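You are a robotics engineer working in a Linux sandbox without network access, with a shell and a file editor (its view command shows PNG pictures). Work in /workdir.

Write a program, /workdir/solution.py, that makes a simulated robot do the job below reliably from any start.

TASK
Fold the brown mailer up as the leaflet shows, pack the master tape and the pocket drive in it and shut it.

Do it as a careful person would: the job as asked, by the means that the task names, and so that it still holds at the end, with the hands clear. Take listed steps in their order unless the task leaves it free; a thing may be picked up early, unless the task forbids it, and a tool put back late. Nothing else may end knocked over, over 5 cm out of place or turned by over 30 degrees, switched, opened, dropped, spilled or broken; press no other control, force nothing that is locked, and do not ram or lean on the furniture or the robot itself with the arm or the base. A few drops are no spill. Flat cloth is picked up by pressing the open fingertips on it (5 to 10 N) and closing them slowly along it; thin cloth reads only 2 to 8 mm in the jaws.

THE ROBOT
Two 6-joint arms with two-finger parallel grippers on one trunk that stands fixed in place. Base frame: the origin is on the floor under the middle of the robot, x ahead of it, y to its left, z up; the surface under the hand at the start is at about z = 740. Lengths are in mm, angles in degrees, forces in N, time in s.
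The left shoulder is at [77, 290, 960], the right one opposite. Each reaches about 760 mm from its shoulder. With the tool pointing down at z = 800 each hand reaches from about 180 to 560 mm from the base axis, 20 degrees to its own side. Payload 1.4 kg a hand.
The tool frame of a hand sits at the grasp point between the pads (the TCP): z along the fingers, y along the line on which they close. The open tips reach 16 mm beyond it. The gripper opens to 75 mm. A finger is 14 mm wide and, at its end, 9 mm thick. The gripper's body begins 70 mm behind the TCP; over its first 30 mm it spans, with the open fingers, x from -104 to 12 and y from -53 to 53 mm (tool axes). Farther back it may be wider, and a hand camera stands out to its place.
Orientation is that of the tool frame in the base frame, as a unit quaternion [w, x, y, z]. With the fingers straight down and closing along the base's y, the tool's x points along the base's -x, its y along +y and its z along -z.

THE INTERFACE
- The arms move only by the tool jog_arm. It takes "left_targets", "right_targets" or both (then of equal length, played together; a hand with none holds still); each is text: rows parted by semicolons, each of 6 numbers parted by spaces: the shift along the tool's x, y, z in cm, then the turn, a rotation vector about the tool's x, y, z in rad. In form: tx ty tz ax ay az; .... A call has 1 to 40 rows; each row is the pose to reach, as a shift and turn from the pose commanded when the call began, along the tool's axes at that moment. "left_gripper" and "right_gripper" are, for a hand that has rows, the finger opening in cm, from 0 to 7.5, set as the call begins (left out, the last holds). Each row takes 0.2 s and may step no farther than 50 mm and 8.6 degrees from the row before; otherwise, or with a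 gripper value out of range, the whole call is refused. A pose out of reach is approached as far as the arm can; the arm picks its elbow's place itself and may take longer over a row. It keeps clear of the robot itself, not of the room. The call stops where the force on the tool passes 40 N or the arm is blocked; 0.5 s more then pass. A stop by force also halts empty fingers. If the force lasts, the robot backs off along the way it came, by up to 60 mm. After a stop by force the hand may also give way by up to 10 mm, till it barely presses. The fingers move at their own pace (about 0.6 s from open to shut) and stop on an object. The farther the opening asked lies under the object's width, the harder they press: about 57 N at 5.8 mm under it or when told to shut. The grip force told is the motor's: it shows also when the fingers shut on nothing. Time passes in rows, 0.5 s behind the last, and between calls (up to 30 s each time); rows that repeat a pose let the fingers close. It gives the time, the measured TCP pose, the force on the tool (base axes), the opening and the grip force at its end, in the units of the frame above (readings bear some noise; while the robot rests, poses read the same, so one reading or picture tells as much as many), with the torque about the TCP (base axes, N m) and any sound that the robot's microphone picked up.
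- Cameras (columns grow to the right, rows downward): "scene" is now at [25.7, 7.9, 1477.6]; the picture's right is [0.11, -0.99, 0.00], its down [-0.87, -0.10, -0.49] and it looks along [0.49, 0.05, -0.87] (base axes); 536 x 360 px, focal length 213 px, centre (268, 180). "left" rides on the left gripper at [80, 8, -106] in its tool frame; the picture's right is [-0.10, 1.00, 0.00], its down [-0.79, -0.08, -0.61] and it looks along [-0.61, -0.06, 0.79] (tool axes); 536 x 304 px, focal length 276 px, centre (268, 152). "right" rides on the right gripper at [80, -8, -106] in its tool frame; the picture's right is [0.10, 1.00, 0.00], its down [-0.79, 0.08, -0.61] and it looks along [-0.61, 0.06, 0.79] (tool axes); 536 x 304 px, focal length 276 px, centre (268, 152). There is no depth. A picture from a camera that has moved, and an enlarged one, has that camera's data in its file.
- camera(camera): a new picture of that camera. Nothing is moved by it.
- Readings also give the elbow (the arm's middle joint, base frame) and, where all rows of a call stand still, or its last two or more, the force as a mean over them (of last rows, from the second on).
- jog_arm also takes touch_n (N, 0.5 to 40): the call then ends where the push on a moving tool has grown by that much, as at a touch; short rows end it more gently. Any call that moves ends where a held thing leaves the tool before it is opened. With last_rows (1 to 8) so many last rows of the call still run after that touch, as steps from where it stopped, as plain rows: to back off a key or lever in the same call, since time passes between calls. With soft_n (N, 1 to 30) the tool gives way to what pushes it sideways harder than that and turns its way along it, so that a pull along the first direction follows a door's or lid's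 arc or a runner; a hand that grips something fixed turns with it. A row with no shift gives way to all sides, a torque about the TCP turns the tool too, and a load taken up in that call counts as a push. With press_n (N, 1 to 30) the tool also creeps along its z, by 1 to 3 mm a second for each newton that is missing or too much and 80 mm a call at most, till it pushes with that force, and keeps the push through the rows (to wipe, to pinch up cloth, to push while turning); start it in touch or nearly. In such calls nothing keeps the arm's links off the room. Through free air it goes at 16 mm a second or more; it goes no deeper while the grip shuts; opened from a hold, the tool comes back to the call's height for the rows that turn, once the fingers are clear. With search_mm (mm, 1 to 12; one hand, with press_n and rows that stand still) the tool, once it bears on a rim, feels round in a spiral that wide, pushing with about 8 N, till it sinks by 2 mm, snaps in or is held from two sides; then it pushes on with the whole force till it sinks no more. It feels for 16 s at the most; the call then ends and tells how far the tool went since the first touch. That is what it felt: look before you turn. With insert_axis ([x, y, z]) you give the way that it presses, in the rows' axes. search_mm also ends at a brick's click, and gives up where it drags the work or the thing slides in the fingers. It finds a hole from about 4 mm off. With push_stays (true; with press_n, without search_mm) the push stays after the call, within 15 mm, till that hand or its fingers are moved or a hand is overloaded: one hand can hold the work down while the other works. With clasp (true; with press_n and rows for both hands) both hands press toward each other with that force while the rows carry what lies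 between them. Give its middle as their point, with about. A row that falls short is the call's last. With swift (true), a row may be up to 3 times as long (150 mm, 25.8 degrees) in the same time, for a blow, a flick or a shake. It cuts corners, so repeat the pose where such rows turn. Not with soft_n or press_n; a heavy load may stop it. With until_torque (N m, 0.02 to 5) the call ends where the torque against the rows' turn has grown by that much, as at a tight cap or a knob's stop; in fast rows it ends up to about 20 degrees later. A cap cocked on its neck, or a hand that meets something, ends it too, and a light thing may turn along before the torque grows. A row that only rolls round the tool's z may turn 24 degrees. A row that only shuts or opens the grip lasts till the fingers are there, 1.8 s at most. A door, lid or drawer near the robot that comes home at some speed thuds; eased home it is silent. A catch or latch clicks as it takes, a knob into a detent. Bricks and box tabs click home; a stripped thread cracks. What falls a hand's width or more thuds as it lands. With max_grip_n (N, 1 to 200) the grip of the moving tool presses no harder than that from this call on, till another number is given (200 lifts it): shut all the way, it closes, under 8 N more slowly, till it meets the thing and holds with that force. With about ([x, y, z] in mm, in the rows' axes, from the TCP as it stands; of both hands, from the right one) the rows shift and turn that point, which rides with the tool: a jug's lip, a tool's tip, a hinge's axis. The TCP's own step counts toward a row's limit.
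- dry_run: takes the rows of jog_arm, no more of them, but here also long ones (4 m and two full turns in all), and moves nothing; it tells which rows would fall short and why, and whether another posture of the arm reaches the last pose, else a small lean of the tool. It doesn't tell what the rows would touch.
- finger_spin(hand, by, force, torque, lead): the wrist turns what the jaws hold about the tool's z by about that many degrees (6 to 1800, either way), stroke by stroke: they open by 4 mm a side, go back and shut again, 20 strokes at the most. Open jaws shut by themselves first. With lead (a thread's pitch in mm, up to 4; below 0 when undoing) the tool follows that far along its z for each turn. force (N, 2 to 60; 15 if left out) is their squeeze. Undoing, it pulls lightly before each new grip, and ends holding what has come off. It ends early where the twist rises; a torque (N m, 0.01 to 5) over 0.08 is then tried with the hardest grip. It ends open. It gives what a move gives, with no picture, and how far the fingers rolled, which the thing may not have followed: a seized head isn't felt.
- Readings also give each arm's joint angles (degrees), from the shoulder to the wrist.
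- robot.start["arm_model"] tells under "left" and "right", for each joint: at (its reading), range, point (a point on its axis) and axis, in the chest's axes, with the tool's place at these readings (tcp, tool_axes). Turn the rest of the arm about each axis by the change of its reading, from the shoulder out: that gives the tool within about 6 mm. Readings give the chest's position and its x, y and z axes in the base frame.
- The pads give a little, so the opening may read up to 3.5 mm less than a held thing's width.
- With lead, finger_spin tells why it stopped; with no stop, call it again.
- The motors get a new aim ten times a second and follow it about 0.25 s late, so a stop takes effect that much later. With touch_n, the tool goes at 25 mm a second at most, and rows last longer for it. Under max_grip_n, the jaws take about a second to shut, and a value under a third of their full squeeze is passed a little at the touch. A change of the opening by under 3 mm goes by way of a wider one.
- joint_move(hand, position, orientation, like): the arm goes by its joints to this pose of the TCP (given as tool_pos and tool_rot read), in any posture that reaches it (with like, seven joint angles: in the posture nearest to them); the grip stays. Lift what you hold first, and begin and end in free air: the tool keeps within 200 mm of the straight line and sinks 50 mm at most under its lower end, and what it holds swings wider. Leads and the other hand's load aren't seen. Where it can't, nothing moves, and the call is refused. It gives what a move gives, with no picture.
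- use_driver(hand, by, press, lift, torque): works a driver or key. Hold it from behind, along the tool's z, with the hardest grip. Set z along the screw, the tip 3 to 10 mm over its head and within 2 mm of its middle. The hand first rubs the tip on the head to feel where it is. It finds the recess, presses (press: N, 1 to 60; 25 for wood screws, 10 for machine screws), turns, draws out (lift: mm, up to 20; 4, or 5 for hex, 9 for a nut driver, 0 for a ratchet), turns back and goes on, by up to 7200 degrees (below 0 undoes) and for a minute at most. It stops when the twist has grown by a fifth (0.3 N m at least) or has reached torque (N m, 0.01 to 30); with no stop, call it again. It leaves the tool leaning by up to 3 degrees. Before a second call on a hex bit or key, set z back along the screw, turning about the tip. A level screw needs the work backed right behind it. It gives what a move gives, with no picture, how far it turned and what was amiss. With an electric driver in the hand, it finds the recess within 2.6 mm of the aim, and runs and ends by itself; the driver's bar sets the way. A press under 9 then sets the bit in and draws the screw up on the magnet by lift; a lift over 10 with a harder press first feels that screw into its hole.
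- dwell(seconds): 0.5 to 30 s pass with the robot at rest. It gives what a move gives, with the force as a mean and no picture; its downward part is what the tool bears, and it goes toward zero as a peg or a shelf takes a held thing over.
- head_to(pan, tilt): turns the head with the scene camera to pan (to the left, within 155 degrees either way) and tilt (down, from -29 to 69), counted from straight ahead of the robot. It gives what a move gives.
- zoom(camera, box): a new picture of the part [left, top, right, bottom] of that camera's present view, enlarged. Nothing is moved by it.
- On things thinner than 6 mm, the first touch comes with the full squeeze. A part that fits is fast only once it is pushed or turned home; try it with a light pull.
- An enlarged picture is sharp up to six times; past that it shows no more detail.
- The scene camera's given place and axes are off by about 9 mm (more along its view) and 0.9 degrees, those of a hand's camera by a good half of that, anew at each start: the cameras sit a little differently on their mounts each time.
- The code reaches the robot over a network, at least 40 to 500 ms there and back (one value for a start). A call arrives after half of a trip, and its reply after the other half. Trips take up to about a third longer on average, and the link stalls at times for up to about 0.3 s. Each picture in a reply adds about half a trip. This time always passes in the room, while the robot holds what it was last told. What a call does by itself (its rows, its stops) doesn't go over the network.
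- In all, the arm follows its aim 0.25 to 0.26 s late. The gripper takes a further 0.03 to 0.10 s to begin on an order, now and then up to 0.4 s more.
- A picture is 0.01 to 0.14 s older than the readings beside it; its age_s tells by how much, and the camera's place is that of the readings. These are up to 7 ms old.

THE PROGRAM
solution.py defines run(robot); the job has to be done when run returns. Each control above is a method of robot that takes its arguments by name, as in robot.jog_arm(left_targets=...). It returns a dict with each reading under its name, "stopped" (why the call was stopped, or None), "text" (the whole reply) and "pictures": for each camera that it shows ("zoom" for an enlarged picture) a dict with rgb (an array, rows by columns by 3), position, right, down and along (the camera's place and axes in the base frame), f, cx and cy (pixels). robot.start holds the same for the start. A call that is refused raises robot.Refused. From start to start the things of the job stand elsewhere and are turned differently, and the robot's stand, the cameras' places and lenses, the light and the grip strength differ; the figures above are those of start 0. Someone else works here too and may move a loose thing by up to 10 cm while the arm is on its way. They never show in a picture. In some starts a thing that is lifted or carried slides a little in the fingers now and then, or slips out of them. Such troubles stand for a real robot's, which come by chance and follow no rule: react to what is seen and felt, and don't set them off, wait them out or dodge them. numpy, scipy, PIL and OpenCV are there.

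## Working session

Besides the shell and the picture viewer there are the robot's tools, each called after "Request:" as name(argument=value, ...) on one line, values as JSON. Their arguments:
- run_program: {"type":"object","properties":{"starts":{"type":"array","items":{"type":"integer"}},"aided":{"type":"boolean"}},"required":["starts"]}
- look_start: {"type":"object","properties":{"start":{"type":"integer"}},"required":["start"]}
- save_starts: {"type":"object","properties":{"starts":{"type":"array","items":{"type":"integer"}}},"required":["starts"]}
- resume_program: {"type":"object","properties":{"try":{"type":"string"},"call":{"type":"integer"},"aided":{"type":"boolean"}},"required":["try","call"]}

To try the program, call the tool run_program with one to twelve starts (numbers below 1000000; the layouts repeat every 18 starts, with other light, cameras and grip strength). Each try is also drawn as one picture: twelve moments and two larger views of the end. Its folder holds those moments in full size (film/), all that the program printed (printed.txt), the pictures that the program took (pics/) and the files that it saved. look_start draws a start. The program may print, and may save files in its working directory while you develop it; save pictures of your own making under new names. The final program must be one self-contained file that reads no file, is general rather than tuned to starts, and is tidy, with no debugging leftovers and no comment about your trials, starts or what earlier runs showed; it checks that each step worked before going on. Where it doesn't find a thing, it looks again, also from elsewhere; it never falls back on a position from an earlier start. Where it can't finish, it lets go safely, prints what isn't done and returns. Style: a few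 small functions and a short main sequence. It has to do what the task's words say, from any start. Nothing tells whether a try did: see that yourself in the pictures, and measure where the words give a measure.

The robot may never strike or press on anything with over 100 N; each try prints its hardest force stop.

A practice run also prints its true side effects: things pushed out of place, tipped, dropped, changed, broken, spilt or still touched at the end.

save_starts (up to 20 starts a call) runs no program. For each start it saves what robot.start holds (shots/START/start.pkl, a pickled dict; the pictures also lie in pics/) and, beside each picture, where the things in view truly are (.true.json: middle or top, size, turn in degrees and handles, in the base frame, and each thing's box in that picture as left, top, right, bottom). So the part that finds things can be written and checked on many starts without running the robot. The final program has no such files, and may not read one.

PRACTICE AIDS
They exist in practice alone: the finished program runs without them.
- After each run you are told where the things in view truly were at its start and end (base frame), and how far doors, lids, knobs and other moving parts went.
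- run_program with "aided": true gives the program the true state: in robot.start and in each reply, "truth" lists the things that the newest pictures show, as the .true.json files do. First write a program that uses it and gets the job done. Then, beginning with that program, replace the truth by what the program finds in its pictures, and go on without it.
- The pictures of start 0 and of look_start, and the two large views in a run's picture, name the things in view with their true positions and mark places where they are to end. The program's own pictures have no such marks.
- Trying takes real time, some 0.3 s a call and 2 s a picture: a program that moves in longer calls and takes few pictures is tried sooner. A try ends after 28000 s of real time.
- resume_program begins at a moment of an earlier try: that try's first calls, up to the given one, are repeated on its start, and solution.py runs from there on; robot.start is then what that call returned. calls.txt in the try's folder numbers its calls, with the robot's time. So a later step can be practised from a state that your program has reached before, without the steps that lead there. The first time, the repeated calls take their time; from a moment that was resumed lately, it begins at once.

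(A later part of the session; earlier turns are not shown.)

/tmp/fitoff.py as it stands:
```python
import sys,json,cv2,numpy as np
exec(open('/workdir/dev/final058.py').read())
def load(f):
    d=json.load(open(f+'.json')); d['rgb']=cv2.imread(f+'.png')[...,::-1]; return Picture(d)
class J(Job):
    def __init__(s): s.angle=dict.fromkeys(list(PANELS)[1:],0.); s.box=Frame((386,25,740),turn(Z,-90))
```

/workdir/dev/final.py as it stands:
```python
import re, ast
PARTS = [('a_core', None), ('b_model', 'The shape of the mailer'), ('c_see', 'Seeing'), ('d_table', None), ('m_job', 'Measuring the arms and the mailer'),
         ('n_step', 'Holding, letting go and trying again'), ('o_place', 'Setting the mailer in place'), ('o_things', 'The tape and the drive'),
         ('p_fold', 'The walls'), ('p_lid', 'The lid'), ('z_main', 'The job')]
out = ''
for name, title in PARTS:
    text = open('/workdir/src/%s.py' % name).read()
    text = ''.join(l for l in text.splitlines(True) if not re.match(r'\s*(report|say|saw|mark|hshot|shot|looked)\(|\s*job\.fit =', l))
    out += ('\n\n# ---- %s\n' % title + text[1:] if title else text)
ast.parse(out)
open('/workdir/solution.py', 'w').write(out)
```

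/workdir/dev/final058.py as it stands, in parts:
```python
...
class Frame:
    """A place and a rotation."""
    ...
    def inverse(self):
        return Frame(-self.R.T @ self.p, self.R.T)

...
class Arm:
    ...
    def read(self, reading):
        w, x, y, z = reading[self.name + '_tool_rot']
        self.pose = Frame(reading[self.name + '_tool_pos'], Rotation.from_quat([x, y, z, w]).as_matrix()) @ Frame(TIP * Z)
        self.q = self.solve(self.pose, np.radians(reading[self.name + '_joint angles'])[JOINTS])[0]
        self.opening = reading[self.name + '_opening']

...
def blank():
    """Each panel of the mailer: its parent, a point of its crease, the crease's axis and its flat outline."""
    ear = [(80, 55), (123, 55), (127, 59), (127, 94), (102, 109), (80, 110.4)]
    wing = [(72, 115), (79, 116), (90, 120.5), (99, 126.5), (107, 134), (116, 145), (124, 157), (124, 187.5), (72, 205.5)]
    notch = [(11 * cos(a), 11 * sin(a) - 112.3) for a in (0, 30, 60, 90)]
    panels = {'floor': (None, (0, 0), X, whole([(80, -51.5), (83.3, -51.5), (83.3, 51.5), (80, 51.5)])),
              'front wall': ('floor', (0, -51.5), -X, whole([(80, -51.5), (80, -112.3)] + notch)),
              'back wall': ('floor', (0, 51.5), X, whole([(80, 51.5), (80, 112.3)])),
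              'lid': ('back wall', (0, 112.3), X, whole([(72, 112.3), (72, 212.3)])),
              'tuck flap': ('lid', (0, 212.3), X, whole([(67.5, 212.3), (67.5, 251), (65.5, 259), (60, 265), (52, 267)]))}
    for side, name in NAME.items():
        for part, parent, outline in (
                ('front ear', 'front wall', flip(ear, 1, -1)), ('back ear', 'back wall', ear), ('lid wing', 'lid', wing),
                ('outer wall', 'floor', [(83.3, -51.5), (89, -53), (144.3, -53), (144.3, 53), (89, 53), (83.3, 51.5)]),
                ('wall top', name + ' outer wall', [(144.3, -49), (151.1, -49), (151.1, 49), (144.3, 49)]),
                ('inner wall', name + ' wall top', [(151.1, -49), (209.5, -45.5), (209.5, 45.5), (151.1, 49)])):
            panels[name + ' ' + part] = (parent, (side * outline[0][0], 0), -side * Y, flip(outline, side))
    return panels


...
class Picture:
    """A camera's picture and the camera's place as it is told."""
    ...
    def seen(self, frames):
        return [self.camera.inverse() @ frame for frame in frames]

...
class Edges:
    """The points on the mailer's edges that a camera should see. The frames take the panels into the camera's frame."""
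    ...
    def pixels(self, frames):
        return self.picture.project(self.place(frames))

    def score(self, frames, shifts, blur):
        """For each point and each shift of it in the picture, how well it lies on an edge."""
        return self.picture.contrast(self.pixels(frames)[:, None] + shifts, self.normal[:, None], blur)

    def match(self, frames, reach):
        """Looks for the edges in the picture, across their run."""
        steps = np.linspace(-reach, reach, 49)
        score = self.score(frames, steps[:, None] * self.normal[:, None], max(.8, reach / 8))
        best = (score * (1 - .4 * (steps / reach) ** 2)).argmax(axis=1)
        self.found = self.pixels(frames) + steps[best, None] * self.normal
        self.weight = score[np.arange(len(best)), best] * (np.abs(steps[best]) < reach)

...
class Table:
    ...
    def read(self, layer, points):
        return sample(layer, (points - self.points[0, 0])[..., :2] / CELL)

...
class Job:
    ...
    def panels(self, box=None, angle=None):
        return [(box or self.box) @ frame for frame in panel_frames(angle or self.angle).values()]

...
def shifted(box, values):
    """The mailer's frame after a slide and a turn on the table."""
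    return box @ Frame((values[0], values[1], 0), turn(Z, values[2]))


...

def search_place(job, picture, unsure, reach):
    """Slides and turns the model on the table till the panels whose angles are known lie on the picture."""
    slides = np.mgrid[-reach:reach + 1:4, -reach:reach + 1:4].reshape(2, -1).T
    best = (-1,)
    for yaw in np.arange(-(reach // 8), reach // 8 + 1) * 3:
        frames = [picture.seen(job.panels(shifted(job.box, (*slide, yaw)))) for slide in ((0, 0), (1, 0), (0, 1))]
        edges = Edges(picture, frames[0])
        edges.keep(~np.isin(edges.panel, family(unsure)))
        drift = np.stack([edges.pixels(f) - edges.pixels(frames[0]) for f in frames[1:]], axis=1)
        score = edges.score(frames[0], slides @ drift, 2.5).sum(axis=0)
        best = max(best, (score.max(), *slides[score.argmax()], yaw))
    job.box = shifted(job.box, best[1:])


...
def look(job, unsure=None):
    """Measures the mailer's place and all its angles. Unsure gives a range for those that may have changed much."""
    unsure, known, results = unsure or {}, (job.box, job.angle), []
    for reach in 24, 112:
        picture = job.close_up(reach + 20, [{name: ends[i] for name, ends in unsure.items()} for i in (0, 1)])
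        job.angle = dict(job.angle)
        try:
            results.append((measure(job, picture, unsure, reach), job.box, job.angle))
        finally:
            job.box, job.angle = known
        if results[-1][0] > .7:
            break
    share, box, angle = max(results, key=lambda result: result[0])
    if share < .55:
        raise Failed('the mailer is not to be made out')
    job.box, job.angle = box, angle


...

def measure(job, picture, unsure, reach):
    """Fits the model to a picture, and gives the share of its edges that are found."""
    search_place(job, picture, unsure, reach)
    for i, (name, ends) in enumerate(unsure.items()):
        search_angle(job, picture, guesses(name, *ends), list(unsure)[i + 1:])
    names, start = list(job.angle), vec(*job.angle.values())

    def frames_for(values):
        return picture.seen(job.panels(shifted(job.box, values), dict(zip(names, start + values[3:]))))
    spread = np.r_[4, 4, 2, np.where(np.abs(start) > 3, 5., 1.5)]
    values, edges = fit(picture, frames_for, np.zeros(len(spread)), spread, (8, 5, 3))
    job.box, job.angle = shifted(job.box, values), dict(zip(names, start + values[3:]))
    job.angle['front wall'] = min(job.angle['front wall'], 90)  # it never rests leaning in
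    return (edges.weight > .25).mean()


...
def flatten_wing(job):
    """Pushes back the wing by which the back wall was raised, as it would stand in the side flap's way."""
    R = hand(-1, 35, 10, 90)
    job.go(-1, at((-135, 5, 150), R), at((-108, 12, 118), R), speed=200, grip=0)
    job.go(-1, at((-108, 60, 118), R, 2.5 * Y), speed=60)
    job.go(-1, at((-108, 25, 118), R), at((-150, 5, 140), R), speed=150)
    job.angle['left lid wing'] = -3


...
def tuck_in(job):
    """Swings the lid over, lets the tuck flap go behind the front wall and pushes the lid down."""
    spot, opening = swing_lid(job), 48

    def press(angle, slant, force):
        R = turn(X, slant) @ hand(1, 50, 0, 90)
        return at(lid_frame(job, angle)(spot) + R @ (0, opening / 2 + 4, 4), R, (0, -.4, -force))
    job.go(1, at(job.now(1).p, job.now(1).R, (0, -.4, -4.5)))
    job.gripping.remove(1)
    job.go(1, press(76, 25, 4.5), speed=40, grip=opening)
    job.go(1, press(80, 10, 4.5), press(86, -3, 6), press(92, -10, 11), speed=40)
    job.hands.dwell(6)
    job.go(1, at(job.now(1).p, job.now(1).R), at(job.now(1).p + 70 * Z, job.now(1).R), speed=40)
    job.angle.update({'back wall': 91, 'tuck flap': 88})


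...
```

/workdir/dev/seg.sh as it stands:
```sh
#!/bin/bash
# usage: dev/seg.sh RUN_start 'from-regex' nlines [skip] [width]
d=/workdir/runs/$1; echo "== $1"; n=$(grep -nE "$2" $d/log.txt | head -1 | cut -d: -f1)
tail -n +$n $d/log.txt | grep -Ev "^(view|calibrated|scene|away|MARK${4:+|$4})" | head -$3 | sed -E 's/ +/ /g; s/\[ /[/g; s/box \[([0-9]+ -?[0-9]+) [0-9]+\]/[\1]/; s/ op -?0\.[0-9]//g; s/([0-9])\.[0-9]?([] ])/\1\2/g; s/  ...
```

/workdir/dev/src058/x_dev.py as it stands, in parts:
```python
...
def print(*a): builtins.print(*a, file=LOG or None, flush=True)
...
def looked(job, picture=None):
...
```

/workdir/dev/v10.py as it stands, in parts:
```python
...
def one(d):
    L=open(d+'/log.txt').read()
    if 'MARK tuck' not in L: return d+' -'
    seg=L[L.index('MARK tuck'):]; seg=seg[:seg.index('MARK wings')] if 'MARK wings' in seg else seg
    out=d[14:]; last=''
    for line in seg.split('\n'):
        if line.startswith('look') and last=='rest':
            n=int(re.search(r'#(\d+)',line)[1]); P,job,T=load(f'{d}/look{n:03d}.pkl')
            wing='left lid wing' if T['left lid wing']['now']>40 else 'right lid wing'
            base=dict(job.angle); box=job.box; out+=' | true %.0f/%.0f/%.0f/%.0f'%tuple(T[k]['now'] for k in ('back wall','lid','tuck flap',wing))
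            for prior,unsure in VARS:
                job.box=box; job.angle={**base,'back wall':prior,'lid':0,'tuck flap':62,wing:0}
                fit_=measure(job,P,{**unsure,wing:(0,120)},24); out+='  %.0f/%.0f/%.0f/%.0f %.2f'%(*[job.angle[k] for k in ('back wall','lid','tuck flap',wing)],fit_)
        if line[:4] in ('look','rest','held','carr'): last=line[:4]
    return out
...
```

View /workdir/pics/s.png

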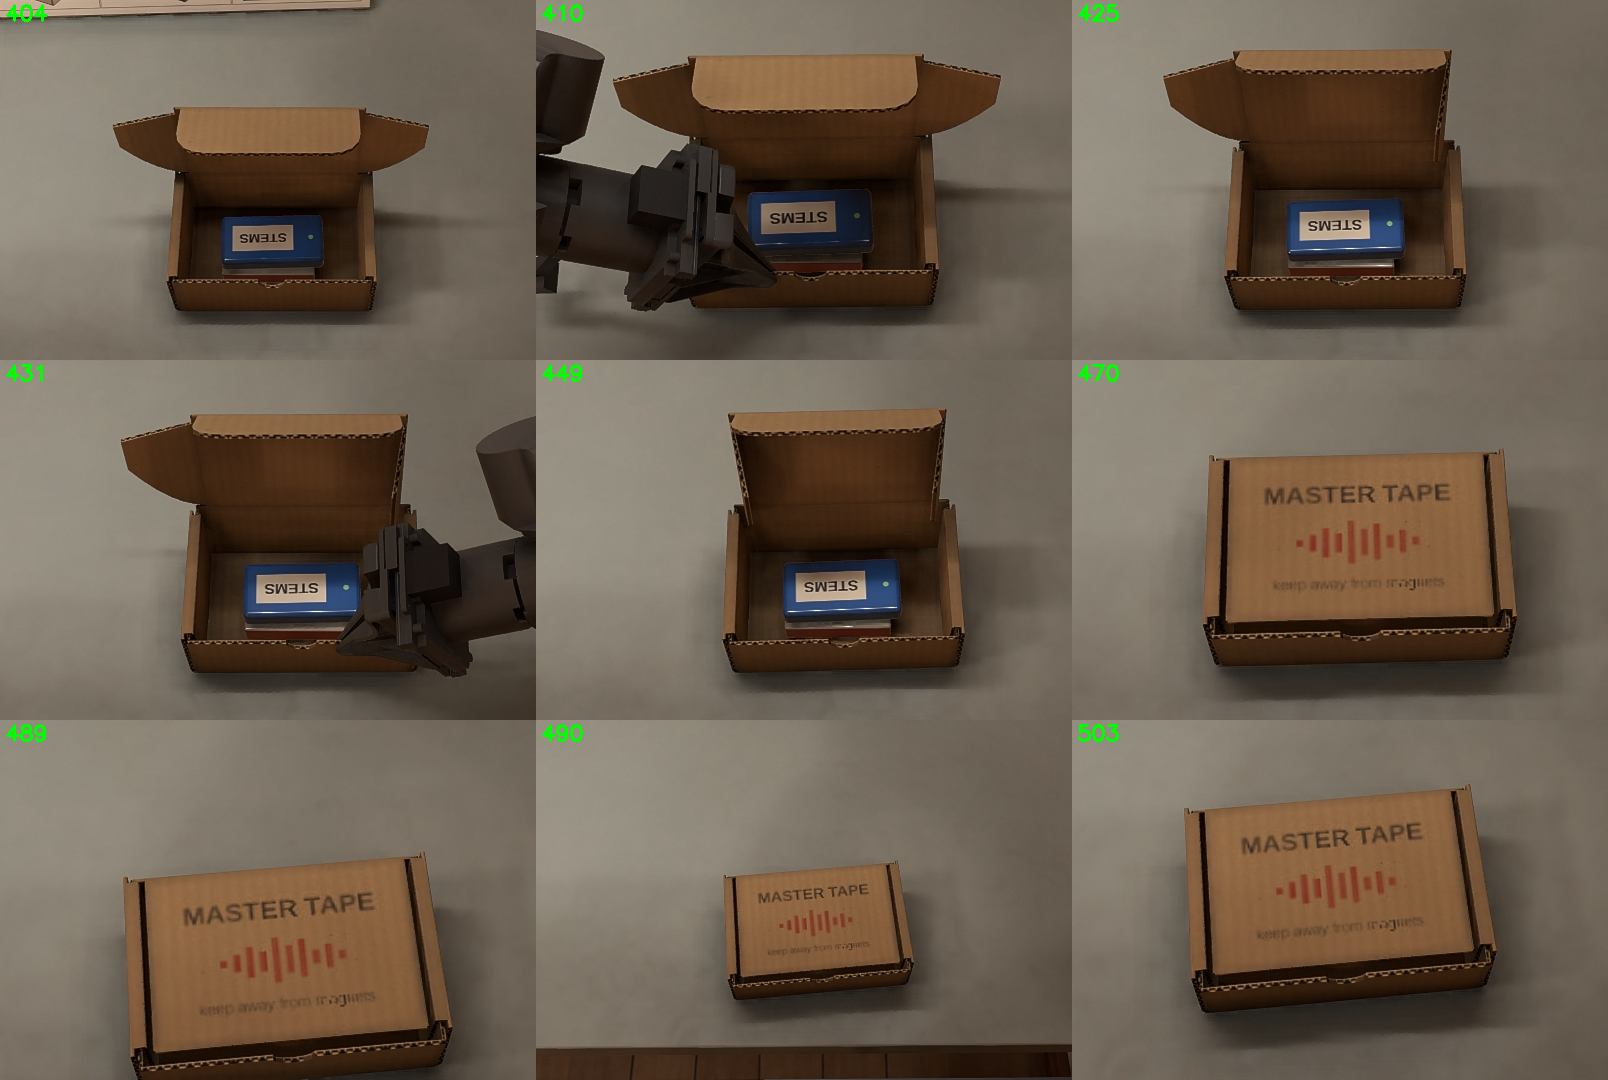

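```bash
cd /workdir; cat > /tmp/o2.py <<'E'
exec(open('/tmp/fitoff.py').read().replace('/workdir/dev/final058.py','/workdir/solution.py'))
import glob
def draw(j,p,name):
    frames=p.seen(j.panels()); im=np.uint8(p.rgb[...,::-1]).copy()
    for u,v in Edges(p,frames).pixels(frames): cv2.circle(im,(int(round(u)),int(round(v))),1,(0,255,0),-1)
    cv2.putText(im,name,(5,20),0,.6,(0,255,0),2); return im
def short(j): return {''.join(w[0] for w in k.split()):round(v) for k,v in j.angle.items() if k in('front wall','back wall','lid','tuck flap','left lid wing','right lid wing')}
ims=[]
j=J(); j.angle={k:90. for k in j.angle}; j.angle.update({'front wall':84,'back wall':84,'lid':2,'tuck flap':62})
p=load('/workdir/runs/058_start1013/pics/449_zoom')
for _ in range(2): s=measure(j,p,{},24); print(s,j.box.p,j.box.yaw,short(j))
ims.append(draw(j,p,'449'))
j.angle.update({'back wall':91,'tuck flap':88}); b,a=j.box,dict(j.angle)
for i in 470,490,503:
  for dy in 0,8:
    j.box,j.angle=b@Frame((0,dy,0)),dict(a)
    p=load('/workdir/runs/058_start1013/pics/%d_zoom'%i)
    s=measure(j,p,{'lid':(40,96)},24 if i==470 else 112); print(i,s,j.box.p,j.box.yaw,short(j))
  ims.append(draw(j,p,str(i)))
cv2.imwrite('/workdir/pics/s.png',np.vstack([np.hstack(ims[:2]),np.hstack(ims[2:])]))
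E
python3 /tmp/o2.py
```

```text
0.7816291161178509 [391.96005096  26.70048018 740.        ] -88.13592520448337 {'fw': 84, 'bw': 82, 'l': 2, 'tf': 62, 'rlw': 92, 'llw': 91}
0.8258527827648114 [391.83144891  26.97298086 740.        ] -88.22122249416084 {'fw': 84, 'bw': 82, 'l': 2, 'tf': 57, 'rlw': 96, 'llw': 92}
470 0.7037914691943128 [379.0525526  25.1189688 740.       ] -88.40059835963207 {'fw': 82, 'bw': 89, 'l': 52, 'tf': 86, 'rlw': 96, 'llw': 89}
470 0.7538167938931297 [379.13539224  25.15196352 740.        ] -88.37886939222359 {'fw': 88, 'bw': 88, 'l': 98, 'tf': 88, 'rlw': 96, 'llw': 92}
490 0.8537477148080439 [331.36627239  17.3367956  740.        ] -84.45828509246283 {'fw': 88, 'bw': 89, 'l': 96, 'tf': 81, 'rlw': 96, 'llw': 92}
490 0.8537477148080439 [331.36627239  17.3367956  740.        ] -84.45828509246283 {'fw': 88, 'bw': 89, 'l': 96, 'tf': 81, 'rlw': 96, 'llw': 92}
503 0.7436399217221135 [331.75326981   8.60715226 740.        ] -84.42702089109986 {'fw': 82, 'bw': 93, 'l': 85, 'tf': 88, 'rlw': 96, 'llw': 92}
503 0.7436399217221135 [331.75326981   8.60715226 740.        ] -84.42702089109986 {'fw': 82, 'bw': 93, 'l': 85, 'tf': 88, 'rlw': 96, 'llw': 92}
```

View /workdir/pics/s.png

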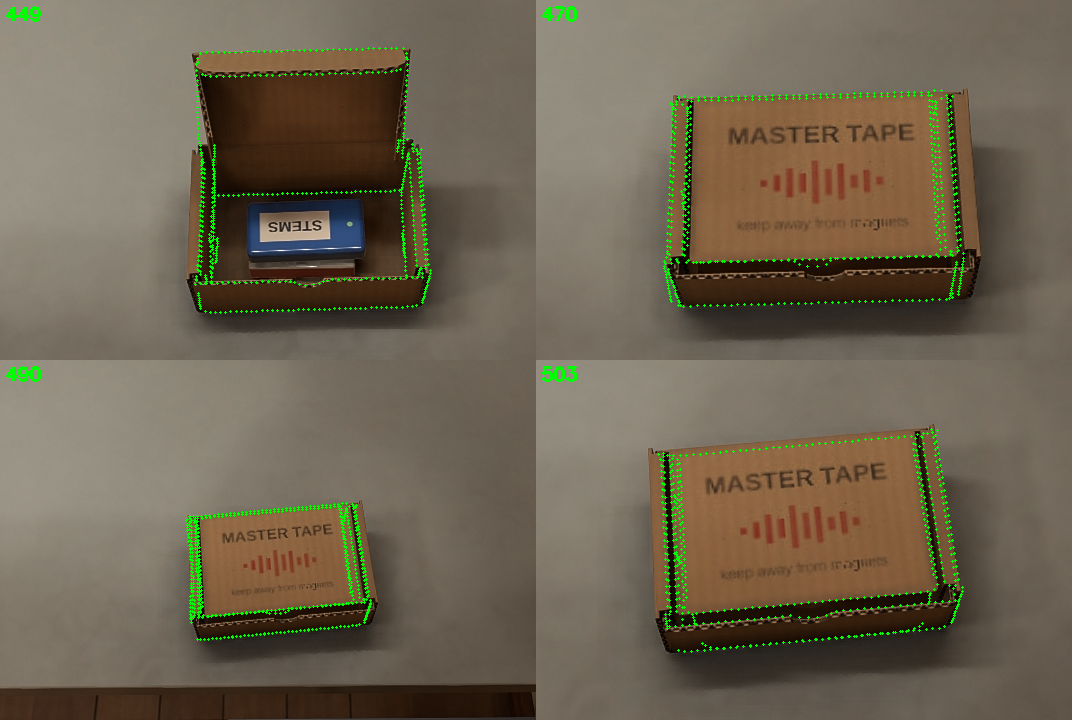

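```bash
cd /workdir; python3 - <<'E'
import glob,re,numpy as np
n=0
for d in sorted(glob.glob('runs/05[5-7]_start*')):
    rows=[]; stage='start'
    for l in open(d+'/log.txt'):
        if l.startswith('MARK'): stage=l.split()[1]
        m=re.match(r'look +#(\d+) fit (\S+) .* err \[([^]]*)\] (\S+) tilt (\S+)(.*)',l)
        if m: rows.append((int(m[1]),float(m[2]),np.array(m[3].split(),float),float(m[4]),stage,m[6]))
    med=np.median([r[2] for r in rows],axis=0); n+=len(rows)
    for r in rows:
        e=r[2]-med
        if np.abs(e).max()>4.5: print(d[5:],r[0],r[4],r[1],e.round(),r[3],' '.join(re.findall(r' ((?:bw|l|fw|tf)=\S+)',r[5])))
print(n)
E
```

```text
055_start54 60 start 0.13 [-74.  19.] -23.0 
055_start54 67 start 0.16 [-56.  37.] -15.7 
055_start54 74 start 0.22 [-19.  14.] -5.7 
055_start54 249 ears 0.66 [ 6. -9.] -3.0 fw=85(86) bw=84(88)
055_start54 250 ears 0.78 [ 6. -6.] -4.3 fw=85(86) bw=84(88)
055_start54 257 ears 0.71 [ 7. -7.] -3.9 fw=85(86) bw=84(87)
055_start58 404 wings 0.43 [43. 12.] -0.1 fw=81(82?) bw=92(91?) l=41(69?) tf=89(99?)
056_start144 61 start 0.14 [-60.  34.] -16.5 
057_start162 61 start 0.13 [-62.  30.] -18.0 
057_start165 284 ears 0.9 [ 5. -0.] 0.4 fw=94(90) bw=90(91)
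057_start169 333 tuck 0.22 [-1. 31.] -0.3 fw=97(84?) bw=97(84?) tf=60(78?)
057_start172 124 placed 0.92 [5. 2.] 0.3 fw=92(85)
057_start172 333 tray 0.47 [-18.   1.] 0.1 fw=76(82?) bw=89(88?)
1255
```

```bash
cd /workdir; for d in runs/05[6-7]_start*; do echo $(basename $d) $(sed -n '/^tucked/,$p' $d/log.txt | grep -E '^(look|tucked|shut)' | sed -E 's/^look +#[0-9]+ fit ([0-9.]+).* tilt [0-9.]+/\1/; s/ +#[0-9]+ t=[0-9]+ box (\[[^]]*\]) \S+/ \1/; s/ [RL] \[.*//' | sed -E 's/ (lfe|rfe|lbe|rbe|row|low|rwt|lwt|riw|liw|llw|rlw|tf)=\S+//g; s/ +/ /g' | tr '\n' '|'); done | cut -c1-260; ls dev/*.py | tr '\n' ' '
```

```text
056_start144 tucked [395 16 741] fw=82 bw=90 l=92|0.93 fw=82(82?) bw=91(90?) l=90(92?)|shut [396 16 741] fw=90 bw=90 l=93|0.93 fw=87(90?) bw=91(90?) l=90(93?)|0.91 fw=87(90?) bw=91(90?) l=90(93?)|
056_start145 tucked [386 20 741] fw=82 bw=91 l=91|0.87 fw=83(82?) bw=90(91?) l=93(91?)|shut [387 19 741] fw=89 bw=91? l=92|0.86 fw=87(89?) bw=89(91?) l=94(92?)|0.84 fw=87(89?) bw=89(91?) l=93(92?)|
056_start146 tucked [394 21 741] fw=82 bw=91 l=92|0.93 fw=82(82?) bw=91(91?) l=90(92?)|shut [394 20 741] fw=90 bw=90 l=92|0.89 fw=87(90?) bw=91(90?) l=90(92?)|0.87 fw=87(90?) bw=91(90?) l=90(92?)|
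056_start147 tucked [395 13 741] fw=82 bw=91 l=91|0.89 fw=88(82?) bw=91(91?) l=90(91?)|shut [398 12 741] fw=90 bw=91 l=92|0.90 fw=88(90?) bw=91(91?) l=91(92?)|0.89 fw=88(90?) bw=91(91?) l=90(92?)|
056_start149 tucked [394 17 741] fw=82 bw=91 l=91|0.93 fw=82(82?) bw=92(91?) l=90(91?)|shut [395 17 741] fw=90 bw=91 l=92|0.92 fw=86(90?) bw=91(91?) l=89(92?)|0.93 fw=86(90?) bw=91(91?) l=89(92?)|
056_start150 tucked [387 15 741] fw=82 bw=91 l=91|0.86 fw=88(82?) bw=90(91?) l=92(91?)|shut [387 15 741] fw=89 bw=91 l=92|0.89 fw=86(89?) bw=90(91?) l=92(92?)|0.88 fw=86(89?) bw=90(91?) l=92(92?)|
056_start151 tucked [402 30 741] fw=82 bw=91 l=91|0.91 fw=82(82?) bw=91(91?) l=91(91?)|shut [402 30 741] fw=90 bw=91 l=92|0.88 fw=86(90?) bw=91(91?) l=94(92?)|0.88 fw=86(90?) bw=91(91?) l=92(92?)|
056_start152 tucked [398 27 741] fw=82 bw=91 l=91|0.94 fw=82(82?) bw=91(91?) l=90(91?)|shut [399 26 741] fw=90 bw=91 l=92|0.91 fw=86(90?) bw=91(91?) l=90(92?)|0.92 fw=86(90?) bw=91(91?) l=90(92?)|
056_start153 tucked [392 11 741] fw=82 bw=91 l=91|0.92 fw=82(82?) bw=91(91?) l=91(91?)|shut [394 10 741] fw=89 bw=91 l=92|0.91 fw=86(89?) bw=91(91?) l=91(92?)|0.92 fw=86(89?) bw=91(91?) l=91(92?)|
056_start157 tucked [391 21 741] fw=82 bw=91 l=91|0.93 fw=81(82?) bw=92(91?) l=89(91?)|shut [392 22 741] fw=89 bw=91 l=92|0.95 fw=85(89?) bw=92(91?) l=89(92?)|0.93 fw=85(89?) bw=92(91?) l=89(92?)|
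056_start158
056_start159 tucked [377 30 741] fw=82 bw=91 l=91|0.84 fw=82(82?) bw=91(91?) l=92(91)|shut [378 30 741] fw=90 bw=91 l=92|0.84 fw=86(90?) bw=90(91?) l=94(92)|0.83 fw=86(90?) bw=90(91?) l=93(92)|
057_start158 tucked [406 13 741] fw=87 bw=91 l=91|0.87 fw=88(87?) bw=91(91?) l=91(91?)|shut [407 12 741] fw=90 bw=91 l=92|0.79 fw=87(90?) bw=90(91?) l=84(92?)|shut [408 12 741] fw=90 bw=91? l=92|0.88 fw=87(90?) bw=90(91?) l=92(92?)|0.87 fw=87(90?) bw=90(91?) l
057_start162 tucked [406 22 741] fw=82 bw=91 l=91|0.94 fw=82(82?) bw=92(91?) l=89(91?)|shut [406 22 741] fw=90 bw=91 l=92|0.93 fw=86(90?) bw=91(91?) l=90(92)|0.92 fw=86(90?) bw=91(91?) l=89(92)|
057_start165 tucked [402 14 741] fw=89 bw=91 l=91|0.89 fw=86(89?) bw=91(91?) l=91(91?)|shut [404 13 741] fw=90 bw=91 l=92|0.86 fw=87(90?) bw=90(91?) l=91(92?)|0.90 fw=87(90?) bw=90(91?) l=92(92?)|
057_start166 tucked [382 19 741] fw=82 bw=89 l=94|0.94 fw=82(82?) bw=89(89?) l=92(94?)|shut [383 18 741] fw=91 bw=89 l=94|0.94 fw=88(91?) bw=89(89?) l=92(94?)|0.92 fw=88(91?) bw=89(89?) l=92(94?)|
057_start168 tucked [379 23 741] fw=82 bw=91 l=91|0.88 fw=82(82?) bw=91(91?) l=92(91?)|shut [379 22 741] fw=90 bw=91 l=92|0.89 fw=86(90?) bw=90(91?) l=96(92?)|0.88 fw=86(90?) bw=90(91?) l=97(92?)|
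057_start169 tucked [402 22 741] fw=83 bw=91 l=82|0.95 fw=83(83?) bw=93(91?) l=79(82?)|shut [406 20 741] fw=90 bw=91 l=92|0.96 fw=86(90?) bw=92(91?) l=88(92?)|0.96 fw=86(90?) bw=92(91?) l=88(92?)|
057_start172 tucked [404 30 741] fw=82 bw=91 l=91|0.93 fw=87(82?) bw=91(91?) l=90(91)|shut [405 29 741] fw=90 bw=90 l=92|0.95 fw=89(90?) bw=91(90?) l=91(92)|0.95 fw=89(90?) bw=90(90?) l=91(92)|
057_start173 tucked [404 24 741] fw=82 bw=91 l=91|0.98 fw=82(82?) bw=92(91?) l=89(91?)|shut [404 24 741] fw=90 bw=91 l=92|0.97 fw=86(90?) bw=92(91?) l=89(92?)|0.95 fw=88(90?) bw=92(91?) l=89(92?)|
057_start174 tucked [395 17 741] fw=82 bw=91 l=91|0.93 fw=82(82?) bw=91(91?) l=90(91?)|shut [395 17 741] fw=89 bw=91 l=92|0.93 fw=86(89?) bw=91(91?) l=91(92?)|0.93 fw=86(89?) bw=91(91?) l=91(92?)|
057_start176 tucked [403 18 741] fw=83 bw=91 l=91|0.92 fw=83(83?) bw=91(91?) l=92(91?)|shut [403 18 741] fw=89 bw=91 l=92|0.91 fw=85(89?) bw=90(91?) l=93(92?)|0.93 fw=86(89?) bw=90(91?) l=92(92?)|
057_start178 tucked [373 20 741] fw=82 bw=91 l=91|0.89 fw=82(82?) bw=91(91?) l=92(91?)|shut [373 19 741] fw=90 bw=91 l=92|0.89 fw=86(90?) bw=90(91?) l=93(92?)|0.89 fw=86(90?) bw=90(91?) l=92(92?)|
057_start179 tucked [389 11 741] fw=88 bw=91 l=91|0.87 fw=84(88?) bw=90(91?) l=95(91?)|shut [389 11 741] fw=89 bw=91 l=92|0.89 fw=86(89?) bw=90(91?) l=93(92?)|0.89 fw=86(89?) bw=90(91?) l=93(92?)|
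dev/e1.py dev/e10.py dev/e2.py dev/e3.py dev/e4.py dev/e5.py dev/e6.py dev/e7.py dev/e8.py dev/e9.py dev/ev.py dev/final.py dev/final058.py dev/kin.py dev/m1.py dev/m10.py dev/m11.py dev/m12.py dev/m13.py dev/m14.py dev/m15.py dev/m16.py dev/m17.py dev/m18.py dev/m2.py dev/m3.py dev/m4.py dev/m5.py dev/m6.py dev/m7.py dev/m8.py dev/m9.py dev/model.py dev/mot.py dev/names.py dev/pk.py dev/room.py dev/sheet.py dev/t1.py dev/t10.py dev/t2.py dev/t3.py dev/t4.py dev/t5.py dev/t6.py dev/t7.py dev/t8.py dev/t9.py dev/tb.py dev/top.py dev/v.py dev/v1.py dev/v10.py dev/v11.py dev/v2.py dev/v3.py dev/v4.py dev/v5.py dev/v6.py dev/v7.py dev/v8.py dev/v9.py dev/vh.py 
```

```bash
cd /workdir; sed -n '100,197p' runs/058_start1009/calls.txt | sed 's/ s jog_arm//' | tr '\n' ';'; echo; dev/seg.sh 056_start145 '^MARK placed' 40 'xxx' 230;  dev/seg.sh 055_start68 '^touch.*bw' 24 'xxx' 230
```

```text
100 233.1;101 234.5;102 236.9;103 240.2;104 242.0;105 243.5;106 243.8 s zoom;107 246.8;108 248.2;109 250.8;110 254.0;111 255.8;112 257.4;113 257.7 s zoom;114 261.1;115 262.5;116 264.9;117 268.1;118 269.9;119 271.5;120 271.8 s zoom;121 275.2;122 276.6;123 279.1;124 282.4;125 284.2;126 285.8;127 286.1 s zoom;128 289.2;129 292.2;130 293.4;131 294.9;132 298.3;133 302.2;134 309.9 s dwell;135 312.8;136 314.8;137 316.0;138 318.9;139 319.1 s zoom;140 324.5;141 325.6;142 327.2;143 330.4;144 334.3;145 342.1 s dwell;146 344.9;147 346.9;148 348.1;149 351.0;150 351.3 s zoom;151 357.6;152 359.4;153 360.7;154 361.8;155 362.7;156 367.2;157 368.2;158 369.5;159 370.9;160 372.1;161 374.9;162 375.2 s zoom;163 379.6;164 381.5;165 383.1;166 384.5;167 385.6;168 389.3;169 393.2;170 397.0 s dwell;171 398.8;172 404.8;173 408.7;174 412.5 s dwell;175 414.3;176 415.9;177 417.2;178 418.6;179 419.8;180 422.6;181 422.9 s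 zoom;182 428.1;183 429.9;184 431.2;185 432.4;186 433.6;187 437.1;188 441.0;189 444.8 s dwell;190 446.6;191 452.9;192 456.7;193 460.5 s dwell;194 462.7;195 464.3;196 465.5;197 466.9;
== 056_start145
touch #69 [331 12] -38/0 fw=0 R [28 -120 -2] F [-0 7 -3] L [1 21 5 ] F [-0 -3 -17]
lift #70 [332 12] -38/0 fw=46 R [30 -101 41] F [-0 8 -1] L [1 21 4] F [-0 -3 -17]
look #74 fit 0.94 box [327 8 740] -37 err [-4 -4 ] 0 tilt 0 fw=16(19?)
over #80 [332 12] -38/0 fw=145 l=0 llw=0 R [29 -13 28] F [-0 6 -10] L [-7 63 5] F [-0 -2 -14]
rest #81 [332 12] -38/0 fw=85 l=0 llw=0 R [26 -88 78] F [0 -0 1] L [-7 62 5] F [-0 -2 -14]
look #84 fit 0.97 box [327 8 740] -37 err [-4 -3] 0 tilt 0 fw=84(85?)
look #88 fit 0.97 box [328 8 740] -37 err [-3 -3] 0 tilt 0 fw=84(85)
touch #91 [332 12] -38/0 bw=0 L [-90 207 -1] F [2 -7 -3] R [-18 6 4] F [-0 3 -17]
lift #92 [332 12] -38/0 bw=4 L [-83 125 112] F [0 -0 1] R [-18 6 4] F [-0 3 -17]
look #95 fit 0.96 box [328 8 740] -37 err [-3 -3] 0 tilt 0 fw=84(85) bw=6(4)
touch #98 [332 12] -38/0 bw=4 L [-90 207 -1] F [2 -7 -3] R [-17 6 4] F [-0 3 -17]
lift #99 [332 12] -38/0 bw=42 L [-88 147 114] F [1 -4 -0] R [-17 6 4] F [-0 3 -17]
look #102 fit 0.90 box [328 8 740] -37 err [-3 -3] 0 tilt 0 fw=84(85) bw=13(11)
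over #109 [332 11] -37/0 bw=11? l=10 llw=33 L [-103 -54 74 ] F [1 0 -1] R [143 1 3] F [0 0 -17]
rest #110 [332 11] -37/0 bw=77 l=1 llw=25 L [-93 127 154] F [-0 -0 1] R [143 1 3] F [0 0 -17]
look #114 fit 0.96 box [328 5 740] -38 err [-2 -3] -0 tilt 0 fw=83(85?) bw=76(76) llw=23(25)
carried #120 [384 28] -90/0 L [-27 -54 35] F [0 0 0] op 2.5
look #126 fit 0.95 box [381 25 740] -89 err [-2 -3 ] 0 tilt 0 fw=86(85?) bw=69(71?) llw=23(25)
grip #131 [381 27] -91/0 fw=91 L [-47 -53 35] F [-0 0 -16] op 2.4
ear #134 [381 28] -90/0 rbe=146 fw=91 bw=66 R [63 41 23] F [-3 1 -0] L [-48 -53 35] F [-0 0 -16] op 2.4
rest #135 [381 28] -90/0 rbe=84 fw=91 bw=66 R [121 20 94] F [1 -0 1] L [-48 -53 35] F [-0 0 -16] op 2.4
ear #138 [383 29] -89/0 rfe=170 fw=91 bw=66 R [52 -30 15] F [-1 -1 -0] L [-48 -52 35] F [-0 -0 -16] op 2.4
rest #139 [383 29] -89/0 rfe=98 fw=91 bw=66 R [122 -16 81] F [1 -0 1] L [-48 -52 35] F [-0 -0 -16] op 2.4
look #145 fit 0.93 box [380 26 740] -89 err [-2 -2] -0 tilt 0 fw=85(86?) bw=64(66?) lfe=-6(-6) llw=23(25)
grip #150 [379 30] -88/0 fw=90 R [48 -53 33] F [-0 0 -15] op 2.5
ear #153 [381 30] -89/0 lbe=150 fw=91 bw=66 L [-62 43 26] F [3 1 -1] R [48 -53 33] F [-0 0 -15] op 2.5
rest #154 [381 30] -89/0 lbe=86 fw=91 bw=66 L [-121 22 97] F [-1 -0 1] R [48 -53 33] F [-0 0 -15] op 2.5
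ear #157 [382 28] -90/0 lfe=169 fw=91 bw=66 L [-55 -28 15] F [2 -1 -2] R [48 -52 33] F [-0 0 -15] op 2.5
rest #158 [382 28] -90/0 lfe=97 fw=91 bw=66 L [-121 -16 82] F [-0 -0 1] R [48 -52 33] F [-0 0 -15] op 2.5
look #164 fit 0.93 box [380 25 740] -89 err [-1 -3 ] 0 tilt 0 fw=86(86?) bw=65(66?) llw=23(25)
held #169 [392 23] -89/0 fw=85 bw=91 l=-3 L [-53 58 89] F [-1 -0 -14] op 2 LIMIT {'left': (3, [2, 46, 46, 88, 34, -65])}
look #170 fit 0.94 box [390 18 740] -88 err [-1 -4] 0 tilt 0 fw=85(85) bw=90(91) llw=23(-0)
touch #173 [392 23] -89/0 row=1 R [214 -25 -2] F [-5 0 -3] L [-59 49 89 ] F [-1 -0 -14] op 2.3
lift #174 [392 24] -89/0 row=42 R [158 -26 98] F [-2 0 -0] L [-59 50 88] F [-1 -0 -14] op 2.3
look #177 fit 0.93 box [390 19 740] -89 err [-2 -4] 0 tilt 0 fw=85(85) bw=89(91) llw=23(-0)
roll 63 22 #179 [392 24] -89/0 row=70 rwt=8 riw=7 fw=85? bw=90 l=-1 llw=0 R [148 -10 94] F [-0 -0 0] op 61.9
roll 90 70 #180 [392 24] -89/0 row=90 rwt=51 riw=14 fw=85 bw=90 l=-1 llw=0 R [80 -8 73] F [-1 -0 -2] op 61.9
roll 90 152 #181 [392 24] -89/0 row=89 rwt=96 riw=62 fw=85 bw=90 l=-1 llw=0 R [91 -12 27] F [1 -0 -2] op 62.0
deep #183 [391 23] -89/0 row=89 rwt=94 riw=56 fw=86 bw=90 R [73 -11 18] F [0 0 -0] op 46.0
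shut #185 [391 23] -89/0 row=90 rwt=68 riw=111 fw=86 bw=91 l=-2 R [79 -11 20] F [-0 1 -2] op 8 L [-58 47 88] F [-0 -3 -14] op 2.3
== 055_start68
touch #101 [379 4] -45/0 bw=0 L [-88 203 -1] F [1 -6 -3] R [-20 6 1] F [-0 4 -17] LIMIT {'left': (4, [18, 68, 33, 88, 61, -28])}
lift #102 [379 4] -45/0 bw=2 L [-80 117 109] F [0 -0 0] R [-19 6 1] F [-0 4 -17]
look #105 fit 0.95 box [370 7 740] -45 err [-8 3] -0 tilt 0 fw=82(85) rfe=-4(-6) rbe=-6(0)
touch #108 [379 4] -45/0 bw=2 L [-88 203 -1] F [1 -6 -3] R [-19 6 1] F [-0 4 -17]
lift #109 [379 4] -45/0 bw=8 L [-82 130 115] F [0 -2 -1] R [-19 6 1] F [-0 4 -17]
look #112 fit 0.92 box [370 7 740] -45 err [-8 3] -0 tilt 0 fw=82(85) bw=7(10) rfe=-5(-6) rbe=-6(0)
touch #115 [379 4] -45/0 bw=5 L [-87 203 -1] F [1 -6 -3] R [-19 6 1] F [-0 4 -17]
lift #116 [379 4] -45/0 bw=42 L [-87 143 114] F [1 -4 -1 ] R [-19 6 1] F [-0 4 -17]
look #119 fit 0.89 box [370 7 740] -45 err [-8 3] -0 tilt 0 fw=82(85) bw=8(11) rfe=-5(-6) rbe=-6(0)
over #126 [383 6] -47/0 bw=12? l=13 llw=26 L [-112 -64 75] F [2 1 -4 ] R [144 2 0] F [0 0 -17 ]
rest #127 [383 6] -47/0 bw=54 l=2 llw=21 L [-92 126 152] F [-1 -0 2] R [144 2 0] F [0 0 -17 ]
look #131 fit 0.93 box [372 8 740] -47 err [-9 4 ] 0 tilt 0 fw=83(85) bw=60(55) rfe=-4(-6) rbe=-6(-1?) llw=26(21)
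over #137 [382 3] -48/0 bw=55? l=8 llw=36 L [-97 -51 74 ] F [0 -0 -1] R [142 1 0 ] F [0 0 -16]
rest #138 [382 3] -48/0 bw=78 l=4 llw=29 L [-91 126 154] F [-0 -0 1] R [142 1 0 ] F [0 0 -16]
look #142 fit 0.93 box [370 2 740] -49 err [-9 4] 0 tilt 0 fw=83(85) bw=80(75?) rbe=-5(-1?) rlw=-7(0?) lfe=-5(-6) llw=31(29)
carried #148 [397 21] -90/0 L [-25 -51 33] F [-0 -0 0] op 2.2
look #154 fit 0.90 box [387 25 740] -90 err [-9 4] 0 tilt 0 fw=84(85?) bw=78(73?) rfe=-5(-6) rlw=-6(0) lfe=-4(-6) llw=30(29)
grip #159 [395 19] -91/0 fw=90 L [-46 -52 35] F [-0 -0 -16] op 2.5
ear #162 [396 19] -91/0 rbe=151 fw=91 bw=64 R [59 40 25] F [-2 0 -0] L [-46 -53 35] F [-0 -0 -16] op 2.5
rest #163 [396 19] -91/0 rbe=86 fw=91 bw=64 R [121 18 93] F [0 -0 0] L [-46 -53 35] F [-0 -0 -16] op 2.5
ear #166 [398 21] -89/0 rfe=168 fw=91 bw=64 R [53 -27 16] F [-1 -1 -1] L [-46 -52 34] F [-0 -0 -16 ] op 2.5
rest #167 [398 21] -89/0 rfe=97 fw=91 bw=64 R [122 -14 81] F [1 -0 1] L [-46 -52 34] F [-0 -0 -16 ] op 2.5
look #173 fit 0.88 box [390 23 740] -89 err [-9 3] -0 tilt 0 fw=84(86?) bw=70(65?) rlw=-7(0) lfe=-5(-6) llw=29(28)
grip #178 [398 22] -87/0 fw=91 R [48 -53 32] F [-0 0 -16 ] op 2.6
```

```bash
cd /workdir; cat > /tmp/sub.py <<'E'
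import glob
def sub(a, b):
    hits = [f for f in glob.glob('/workdir/src/*.py') if 'x_dev' not in f and a in open(f).read()]
    assert len(hits) == 1, (hits, a)
    s = open(hits[0]).read(); assert s.count(a) == 1, a; open(hits[0], 'w').write(s.replace(a, b))
E
python3 - <<'E'
exec(open('/tmp/sub.py').read())
sub('''def search_place(job, picture, unsure, reach):
    """Slides and turns the model on the table till the panels whose angles are known lie on the picture."""
    slides = np.mgrid[-reach:reach + 1:4, -reach:reach + 1:4].reshape(2, -1).T
    best = (-1,)
''', '''def likely_places(job, picture, unsure, reach):
    """Slides and turns the model on the table. Gives the three places where the panels whose angles are known suit the picture best."""
    slides = np.mgrid[-reach:reach + 1:4, -reach:reach + 1:4].reshape(2, -1).T
    tried, best = [], []
'''.replace('Gives the three places where the panels whose angles are known suit the picture best.', 'Gives the three places\n    where the panels whose angles are known suit the picture best.'))
sub('''        best = max(best, (score.max(), *slides[score.argmax()], yaw))
    job.box = shifted(job.box, best[1:])
''', '''        tried += [(score[i], *slides[i], yaw) for i in score.argsort()[-30:]]
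    for _, *place in sorted(tried, reverse=True):
        if all(np.abs(np.subtract(place, other))[:2].max() > 4 for other in best):
            best.append(place)
    return [shifted(job.box, place) for place in best[:3]]
''')
sub('''        job.angle = dict(job.angle)
        try:
            results.append((measure(job, picture, unsure, reach), job.box, job.angle))
            job.fit = results[-1][0]; looked(job, picture)
        finally:
            job.box, job.angle = known
        if results[-1][0] > .7:
            break
    share, box, angle = max(results, key=lambda result: result[0])
    if share < .55:
''', '''        for box in likely_places(job, picture, unsure, reach):
            job.box, job.angle = box, dict(known[1])
            with suppress(Failed):
                results.append((measure(job, picture, unsure), job.box, job.angle))
                job.fit = results[-1][0]; looked(job, picture)
            job.box, job.angle = known
            share, box, angle = max(results, key=lambda result: result[0])
            if share > .84:
                break
        if share > .7:
            break
    if share < .55:
''')
sub("unsure, known, results = unsure or {}, (job.box, job.angle), []", "unsure, known, results = unsure or {}, (job.box, job.angle), [(0, None, None)]")
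sub('''def measure(job, picture, unsure, reach):
    """Fits the model to a picture, and gives the share of its edges that are found."""
    search_place(job, picture, unsure, reach)
''', '''def measure(job, picture, unsure):
    """Fits the model to a picture, and gives the share of its edges that are found."""
''')
sub("job.angle.update({'back wall': 91, 'tuck flap': 88})", "job.angle.update({'back wall': 91, 'lid': 91, 'tuck flap': 88})")
E
python3 dev/final.py; cp solution.py /tmp/new.py; cp dev/final058.py solution.py
cat > dev/w1.py <<'E'
# offline test of look(): python3 dev/w1.py FILE mode
import sys,pickle,glob,re,time,json
exec(open(sys.argv[1]).read()); cv2.setNumThreads(1)
def loadp(f):
    rgb,free,p,R,fo,c,bp,bR,ang,T=pickle.load(open(f,'rb'))
    P=Picture(dict(rgb=rgb,right=R[:,0],down=R[:,1],along=R[:,2],position=p,f=fo,cx=c[0]+.5,cy=c[1]+.5)); P.free=np.float32(free); return P,Frame(bp,bR),ang,T
class J(Job):
    def __init__(s,P,box,ang): s.P,s.box,s.angle=P,box,dict(ang)
    def close_up(s,*a): return s.P
def looks(pat):
    for d in sorted(glob.glob(pat)):
        stage='start'; prev=''
        for l in open(d+'/log.txt'):
            if l.startswith('MARK'): stage=l.split()[1]
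            m=re.match(r'look +#(\d+) fit (\S+)',l)
            if m: yield d,int(m[1]),float(m[2]),stage,prev,l
            if not l.startswith((' ','MARK')): prev=l.split()[0]
rng=np.random.default_rng(1); mode=sys.argv[2]; n=bad=0; t0=time.time()
if mode=='lid':
  for d,k,f,stage,prev,l in looks('runs/05[5-7]_start*'):
    if prev!='tucked' or f<.8: continue
    P,box,ang,T=loadp('%s/look%03d.pkl'%(d,k))
    for _ in range(3):
        a={**ang,'back wall':91,'tuck flap':88,'front wall':84,'lid':91 if 'new' in sys.argv[1] else 8}
        j=J(P,shifted(box,rng.uniform(-1,1,3)*(12,18,4)),a); look(j,{'lid':(40,96)}); n+=1
        e=box.inverse()(j.box.p)
        if np.abs(e).max()>3.5 or abs(j.angle['lid']+j.angle['back wall']-ang['lid']-ang['back wall'])>5: bad+=1; print(d[5:],k,e.round(),round(j.angle['lid']),round(ang['lid']),flush=True)
if mode=='all':
  for i,(d,k,f,stage,prev,l) in enumerate(looks('runs/05[5-7]_start*')):
    if not .6<f<.87: continue
    P,box,ang,T=loadp('%s/look%03d.pkl'%(d,k))
    j=J(P,shifted(box,rng.uniform(-1,1,3)*(12,18,4)),ang); look(j,{'back wall':(56,100)} if stage in('back','ears','tray','packed') else {}); n+=1
    e=box.inverse()(j.box.p)
    if np.abs(e).max()>3.5: bad+=1; print(d[5:],k,stage,prev,f,e.round(),round(j.angle['back wall']),round(ang['back wall']),flush=True)
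print(sys.argv[1:],bad,'of',n,'in',round(time.time()-t0),'s')
E
export OMP_NUM_THREADS=1 OPENBLAS_NUM_THREADS=1; (python3 dev/w1.py dev/final058.py lid > /tmp/a.txt 2>&1 & python3 dev/w1.py /tmp/new.py lid > /tmp/b.txt 2>&1; wait); cat /tmp/a.txt /tmp/b.txt
```

```text
055_start58 366 [0. 0. 0.] 43 38
055_start58 366 [ 0. -0.  0.] 43 38
055_start58 386 [-0. -0.  0.] 67 52
055_start58 386 [-0. -0.  0.] 67 52
056_start145 376 [-1.  0.  0.] 55 93
057_start178 386 [-1. -0.  0.] 48 92
['dev/final058.py', 'lid'] 6 of 108 in 103 s
055_start58 366 [0. 0. 0.] 43 38
055_start58 366 [ 0. -0.  0.] 43 38
055_start58 386 [-0. -0.  0.] 67 52
055_start58 386 [-0. -0.  0.] 67 52
056_start159 441 [ 0. -0.  0.] 53 92
057_start166 356 [1. 0. 0.] 56 92
['/tmp/new.py', 'lid'] 6 of 108 in 115 s
```

```bash
cd /workdir; cat >> dev/w1.py <<'E'
if mode=='two':
  for d,k,f,stage,prev,l in looks('runs/05[4-7]_start*'):
    if prev not in('tucked','shut') and not (stage=='wings' and prev=='FAILED'): continue
    P,box,ang,T=loadp('%s/look%03d.pkl'%(d,k)); out=[]
    for rg in (76,96),(36,68):
        j=J(P,shifted(box,rng.uniform(-1,1,3)*(2,2,1)),{**ang,'back wall':91,'tuck flap':88,'front wall':84}); s=measure(j,P,{'lid':rg}); out+=['%.2f l=%.0f'%(s,j.angle['lid'])]
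    if prev!='shut': print(d[5:],k,prev,'true',T['lid']['now'],'|',' | '.join(out),flush=True)
E
export OMP_NUM_THREADS=1 OPENBLAS_NUM_THREADS=1; python3 dev/w1.py /tmp/new.py two
```

```text
['/tmp/new.py', 'two'] 0 of 0 in 0 s
054_start138 353 tucked true 91.4 | 0.90 l=91 | 0.93 l=51
054_start38 378 FAILED true 0.7 | 0.50 l=80 | 0.53 l=36
054_start38 395 FAILED true 10.2 | 0.73 l=73 | 0.84 l=36
054_start38 407 FAILED true 9.3 | 0.73 l=72 | 0.84 l=36
054_start38 425 FAILED true 8.2 | 0.70 l=73 | 0.84 l=35
054_start38 443 FAILED true 8.3 | 0.69 l=81 | 0.74 l=49
054_start39 477 FAILED true 1.3 | 0.67 l=85 | 0.78 l=36
054_start39 495 tucked true 91.4 | 0.93 l=91 | 0.91 l=53
054_start41 370 FAILED true 1.3 | 0.74 l=78 | 0.82 l=35
054_start41 381 FAILED true 1.5 | 0.73 l=79 | 0.83 l=35
054_start41 399 tucked true 92.3 | 0.90 l=93 | 0.91 l=55
054_start43 374 tucked true 91.4 | 0.93 l=92 | 0.90 l=54
054_start44 382 tucked true 91.4 | 0.95 l=90 | 0.95 l=53
054_start45 372 FAILED true 1.5 | 0.76 l=81 | 0.90 l=34
054_start45 390 tucked true 91.4 | 0.98 l=90 | 0.87 l=48
054_start47 391 tucked true 91.6 | 0.94 l=89 | 0.87 l=50
054_start49 374 tucked true 91.6 | 0.97 l=89 | 0.89 l=47
054_start52 400 tucked true 91.4 | 0.88 l=94 | 0.88 l=55
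055_start54 426 tucked true 91.4 | 0.91 l=89 | 0.92 l=52
055_start55 390 tucked true 91.4 | 0.92 l=90 | 0.90 l=52
055_start56 367 tucked true 91.4 | 0.87 l=93 | 0.88 l=49
055_start57 482 tucked true 91.4 | 0.87 l=92 | 0.84 l=48
055_start58 366 tucked true 32.9 | 0.81 l=99 | 0.93 l=33
055_start58 386 tucked true 68.4 | 0.80 l=85 | 0.96 l=67
055_start58 404 tucked true 68.6 | 0.44 l=77 | 0.46 l=36
055_start58 422 tucked true 60.2 | 0.78 l=86 | 0.87 l=55
055_start58 440 tucked true 56.0 | 0.77 l=88 | 0.95 l=54
055_start60 371 tucked true 91.4 | 0.95 l=90 | 0.86 l=43
055_start64 395 tucked true 91.4 | 0.90 l=90 | 0.89 l=54
055_start69 438 tucked true 91.4 | 0.80 l=90 | 0.84 l=54
055_start71 380 tucked true 91.4 | 0.92 l=90 | 0.92 l=47
055_start75 488 tucked true 91.4 | 0.86 l=89 | 0.73 l=58
055_start87 424 tucked true 94.7 | 0.85 l=95 | 0.88 l=59
056_start144 391 tucked true 92.4 | 0.93 l=90 | 0.88 l=53
056_start145 376 tucked true 91.4 | 0.86 l=93 | 0.91 l=49
056_start146 382 tucked true 92.0 | 0.94 l=90 | 0.90 l=53
056_start147 509 tucked true 91.4 | 0.91 l=90 | 0.89 l=53
056_start149 413 tucked true 91.4 | 0.91 l=90 | 0.91 l=53
056_start150 384 tucked true 91.4 | 0.88 l=92 | 0.91 l=54
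056_start151 390 tucked true 91.4 | 0.90 l=91 | 0.92 l=53
056_start152 384 tucked true 91.4 | 0.92 l=91 | 0.94 l=47
056_start153 368 tucked true 91.4 | 0.90 l=91 | 0.91 l=54
056_start157 365 tucked true 91.4 | 0.90 l=89 | 0.90 l=52
056_start159 441 tucked true 91.4 | 0.83 l=92 | 0.86 l=54
057_start158 420 tucked true 91.4 | 0.88 l=91 | 0.93 l=50
057_start162 401 tucked true 91.4 | 0.93 l=89 | 0.91 l=52
057_start165 513 tucked true 91.4 | 0.89 l=91 | 0.86 l=47
057_start166 356 tucked true 94.0 | 0.94 l=92 | 0.94 l=56
057_start168 377 tucked true 91.4 | 0.85 l=93 | 0.88 l=54
057_start169 406 tucked true 81.7 | 0.96 l=79 | 0.90 l=50
057_start172 464 tucked true 91.4 | 0.96 l=86 | 0.92 l=44
057_start173 382 tucked true 91.4 | 0.96 l=92 | 0.91 l=51
057_start174 352 tucked true 91.4 | 0.91 l=90 | 0.92 l=53
057_start176 416 tucked true 91.4 | 0.86 l=92 | 0.92 l=53
057_start178 386 tucked true 91.4 | 0.89 l=92 | 0.93 l=54
057_start179 417 tucked true 91.4 | 0.88 l=95 | 0.90 l=51
```

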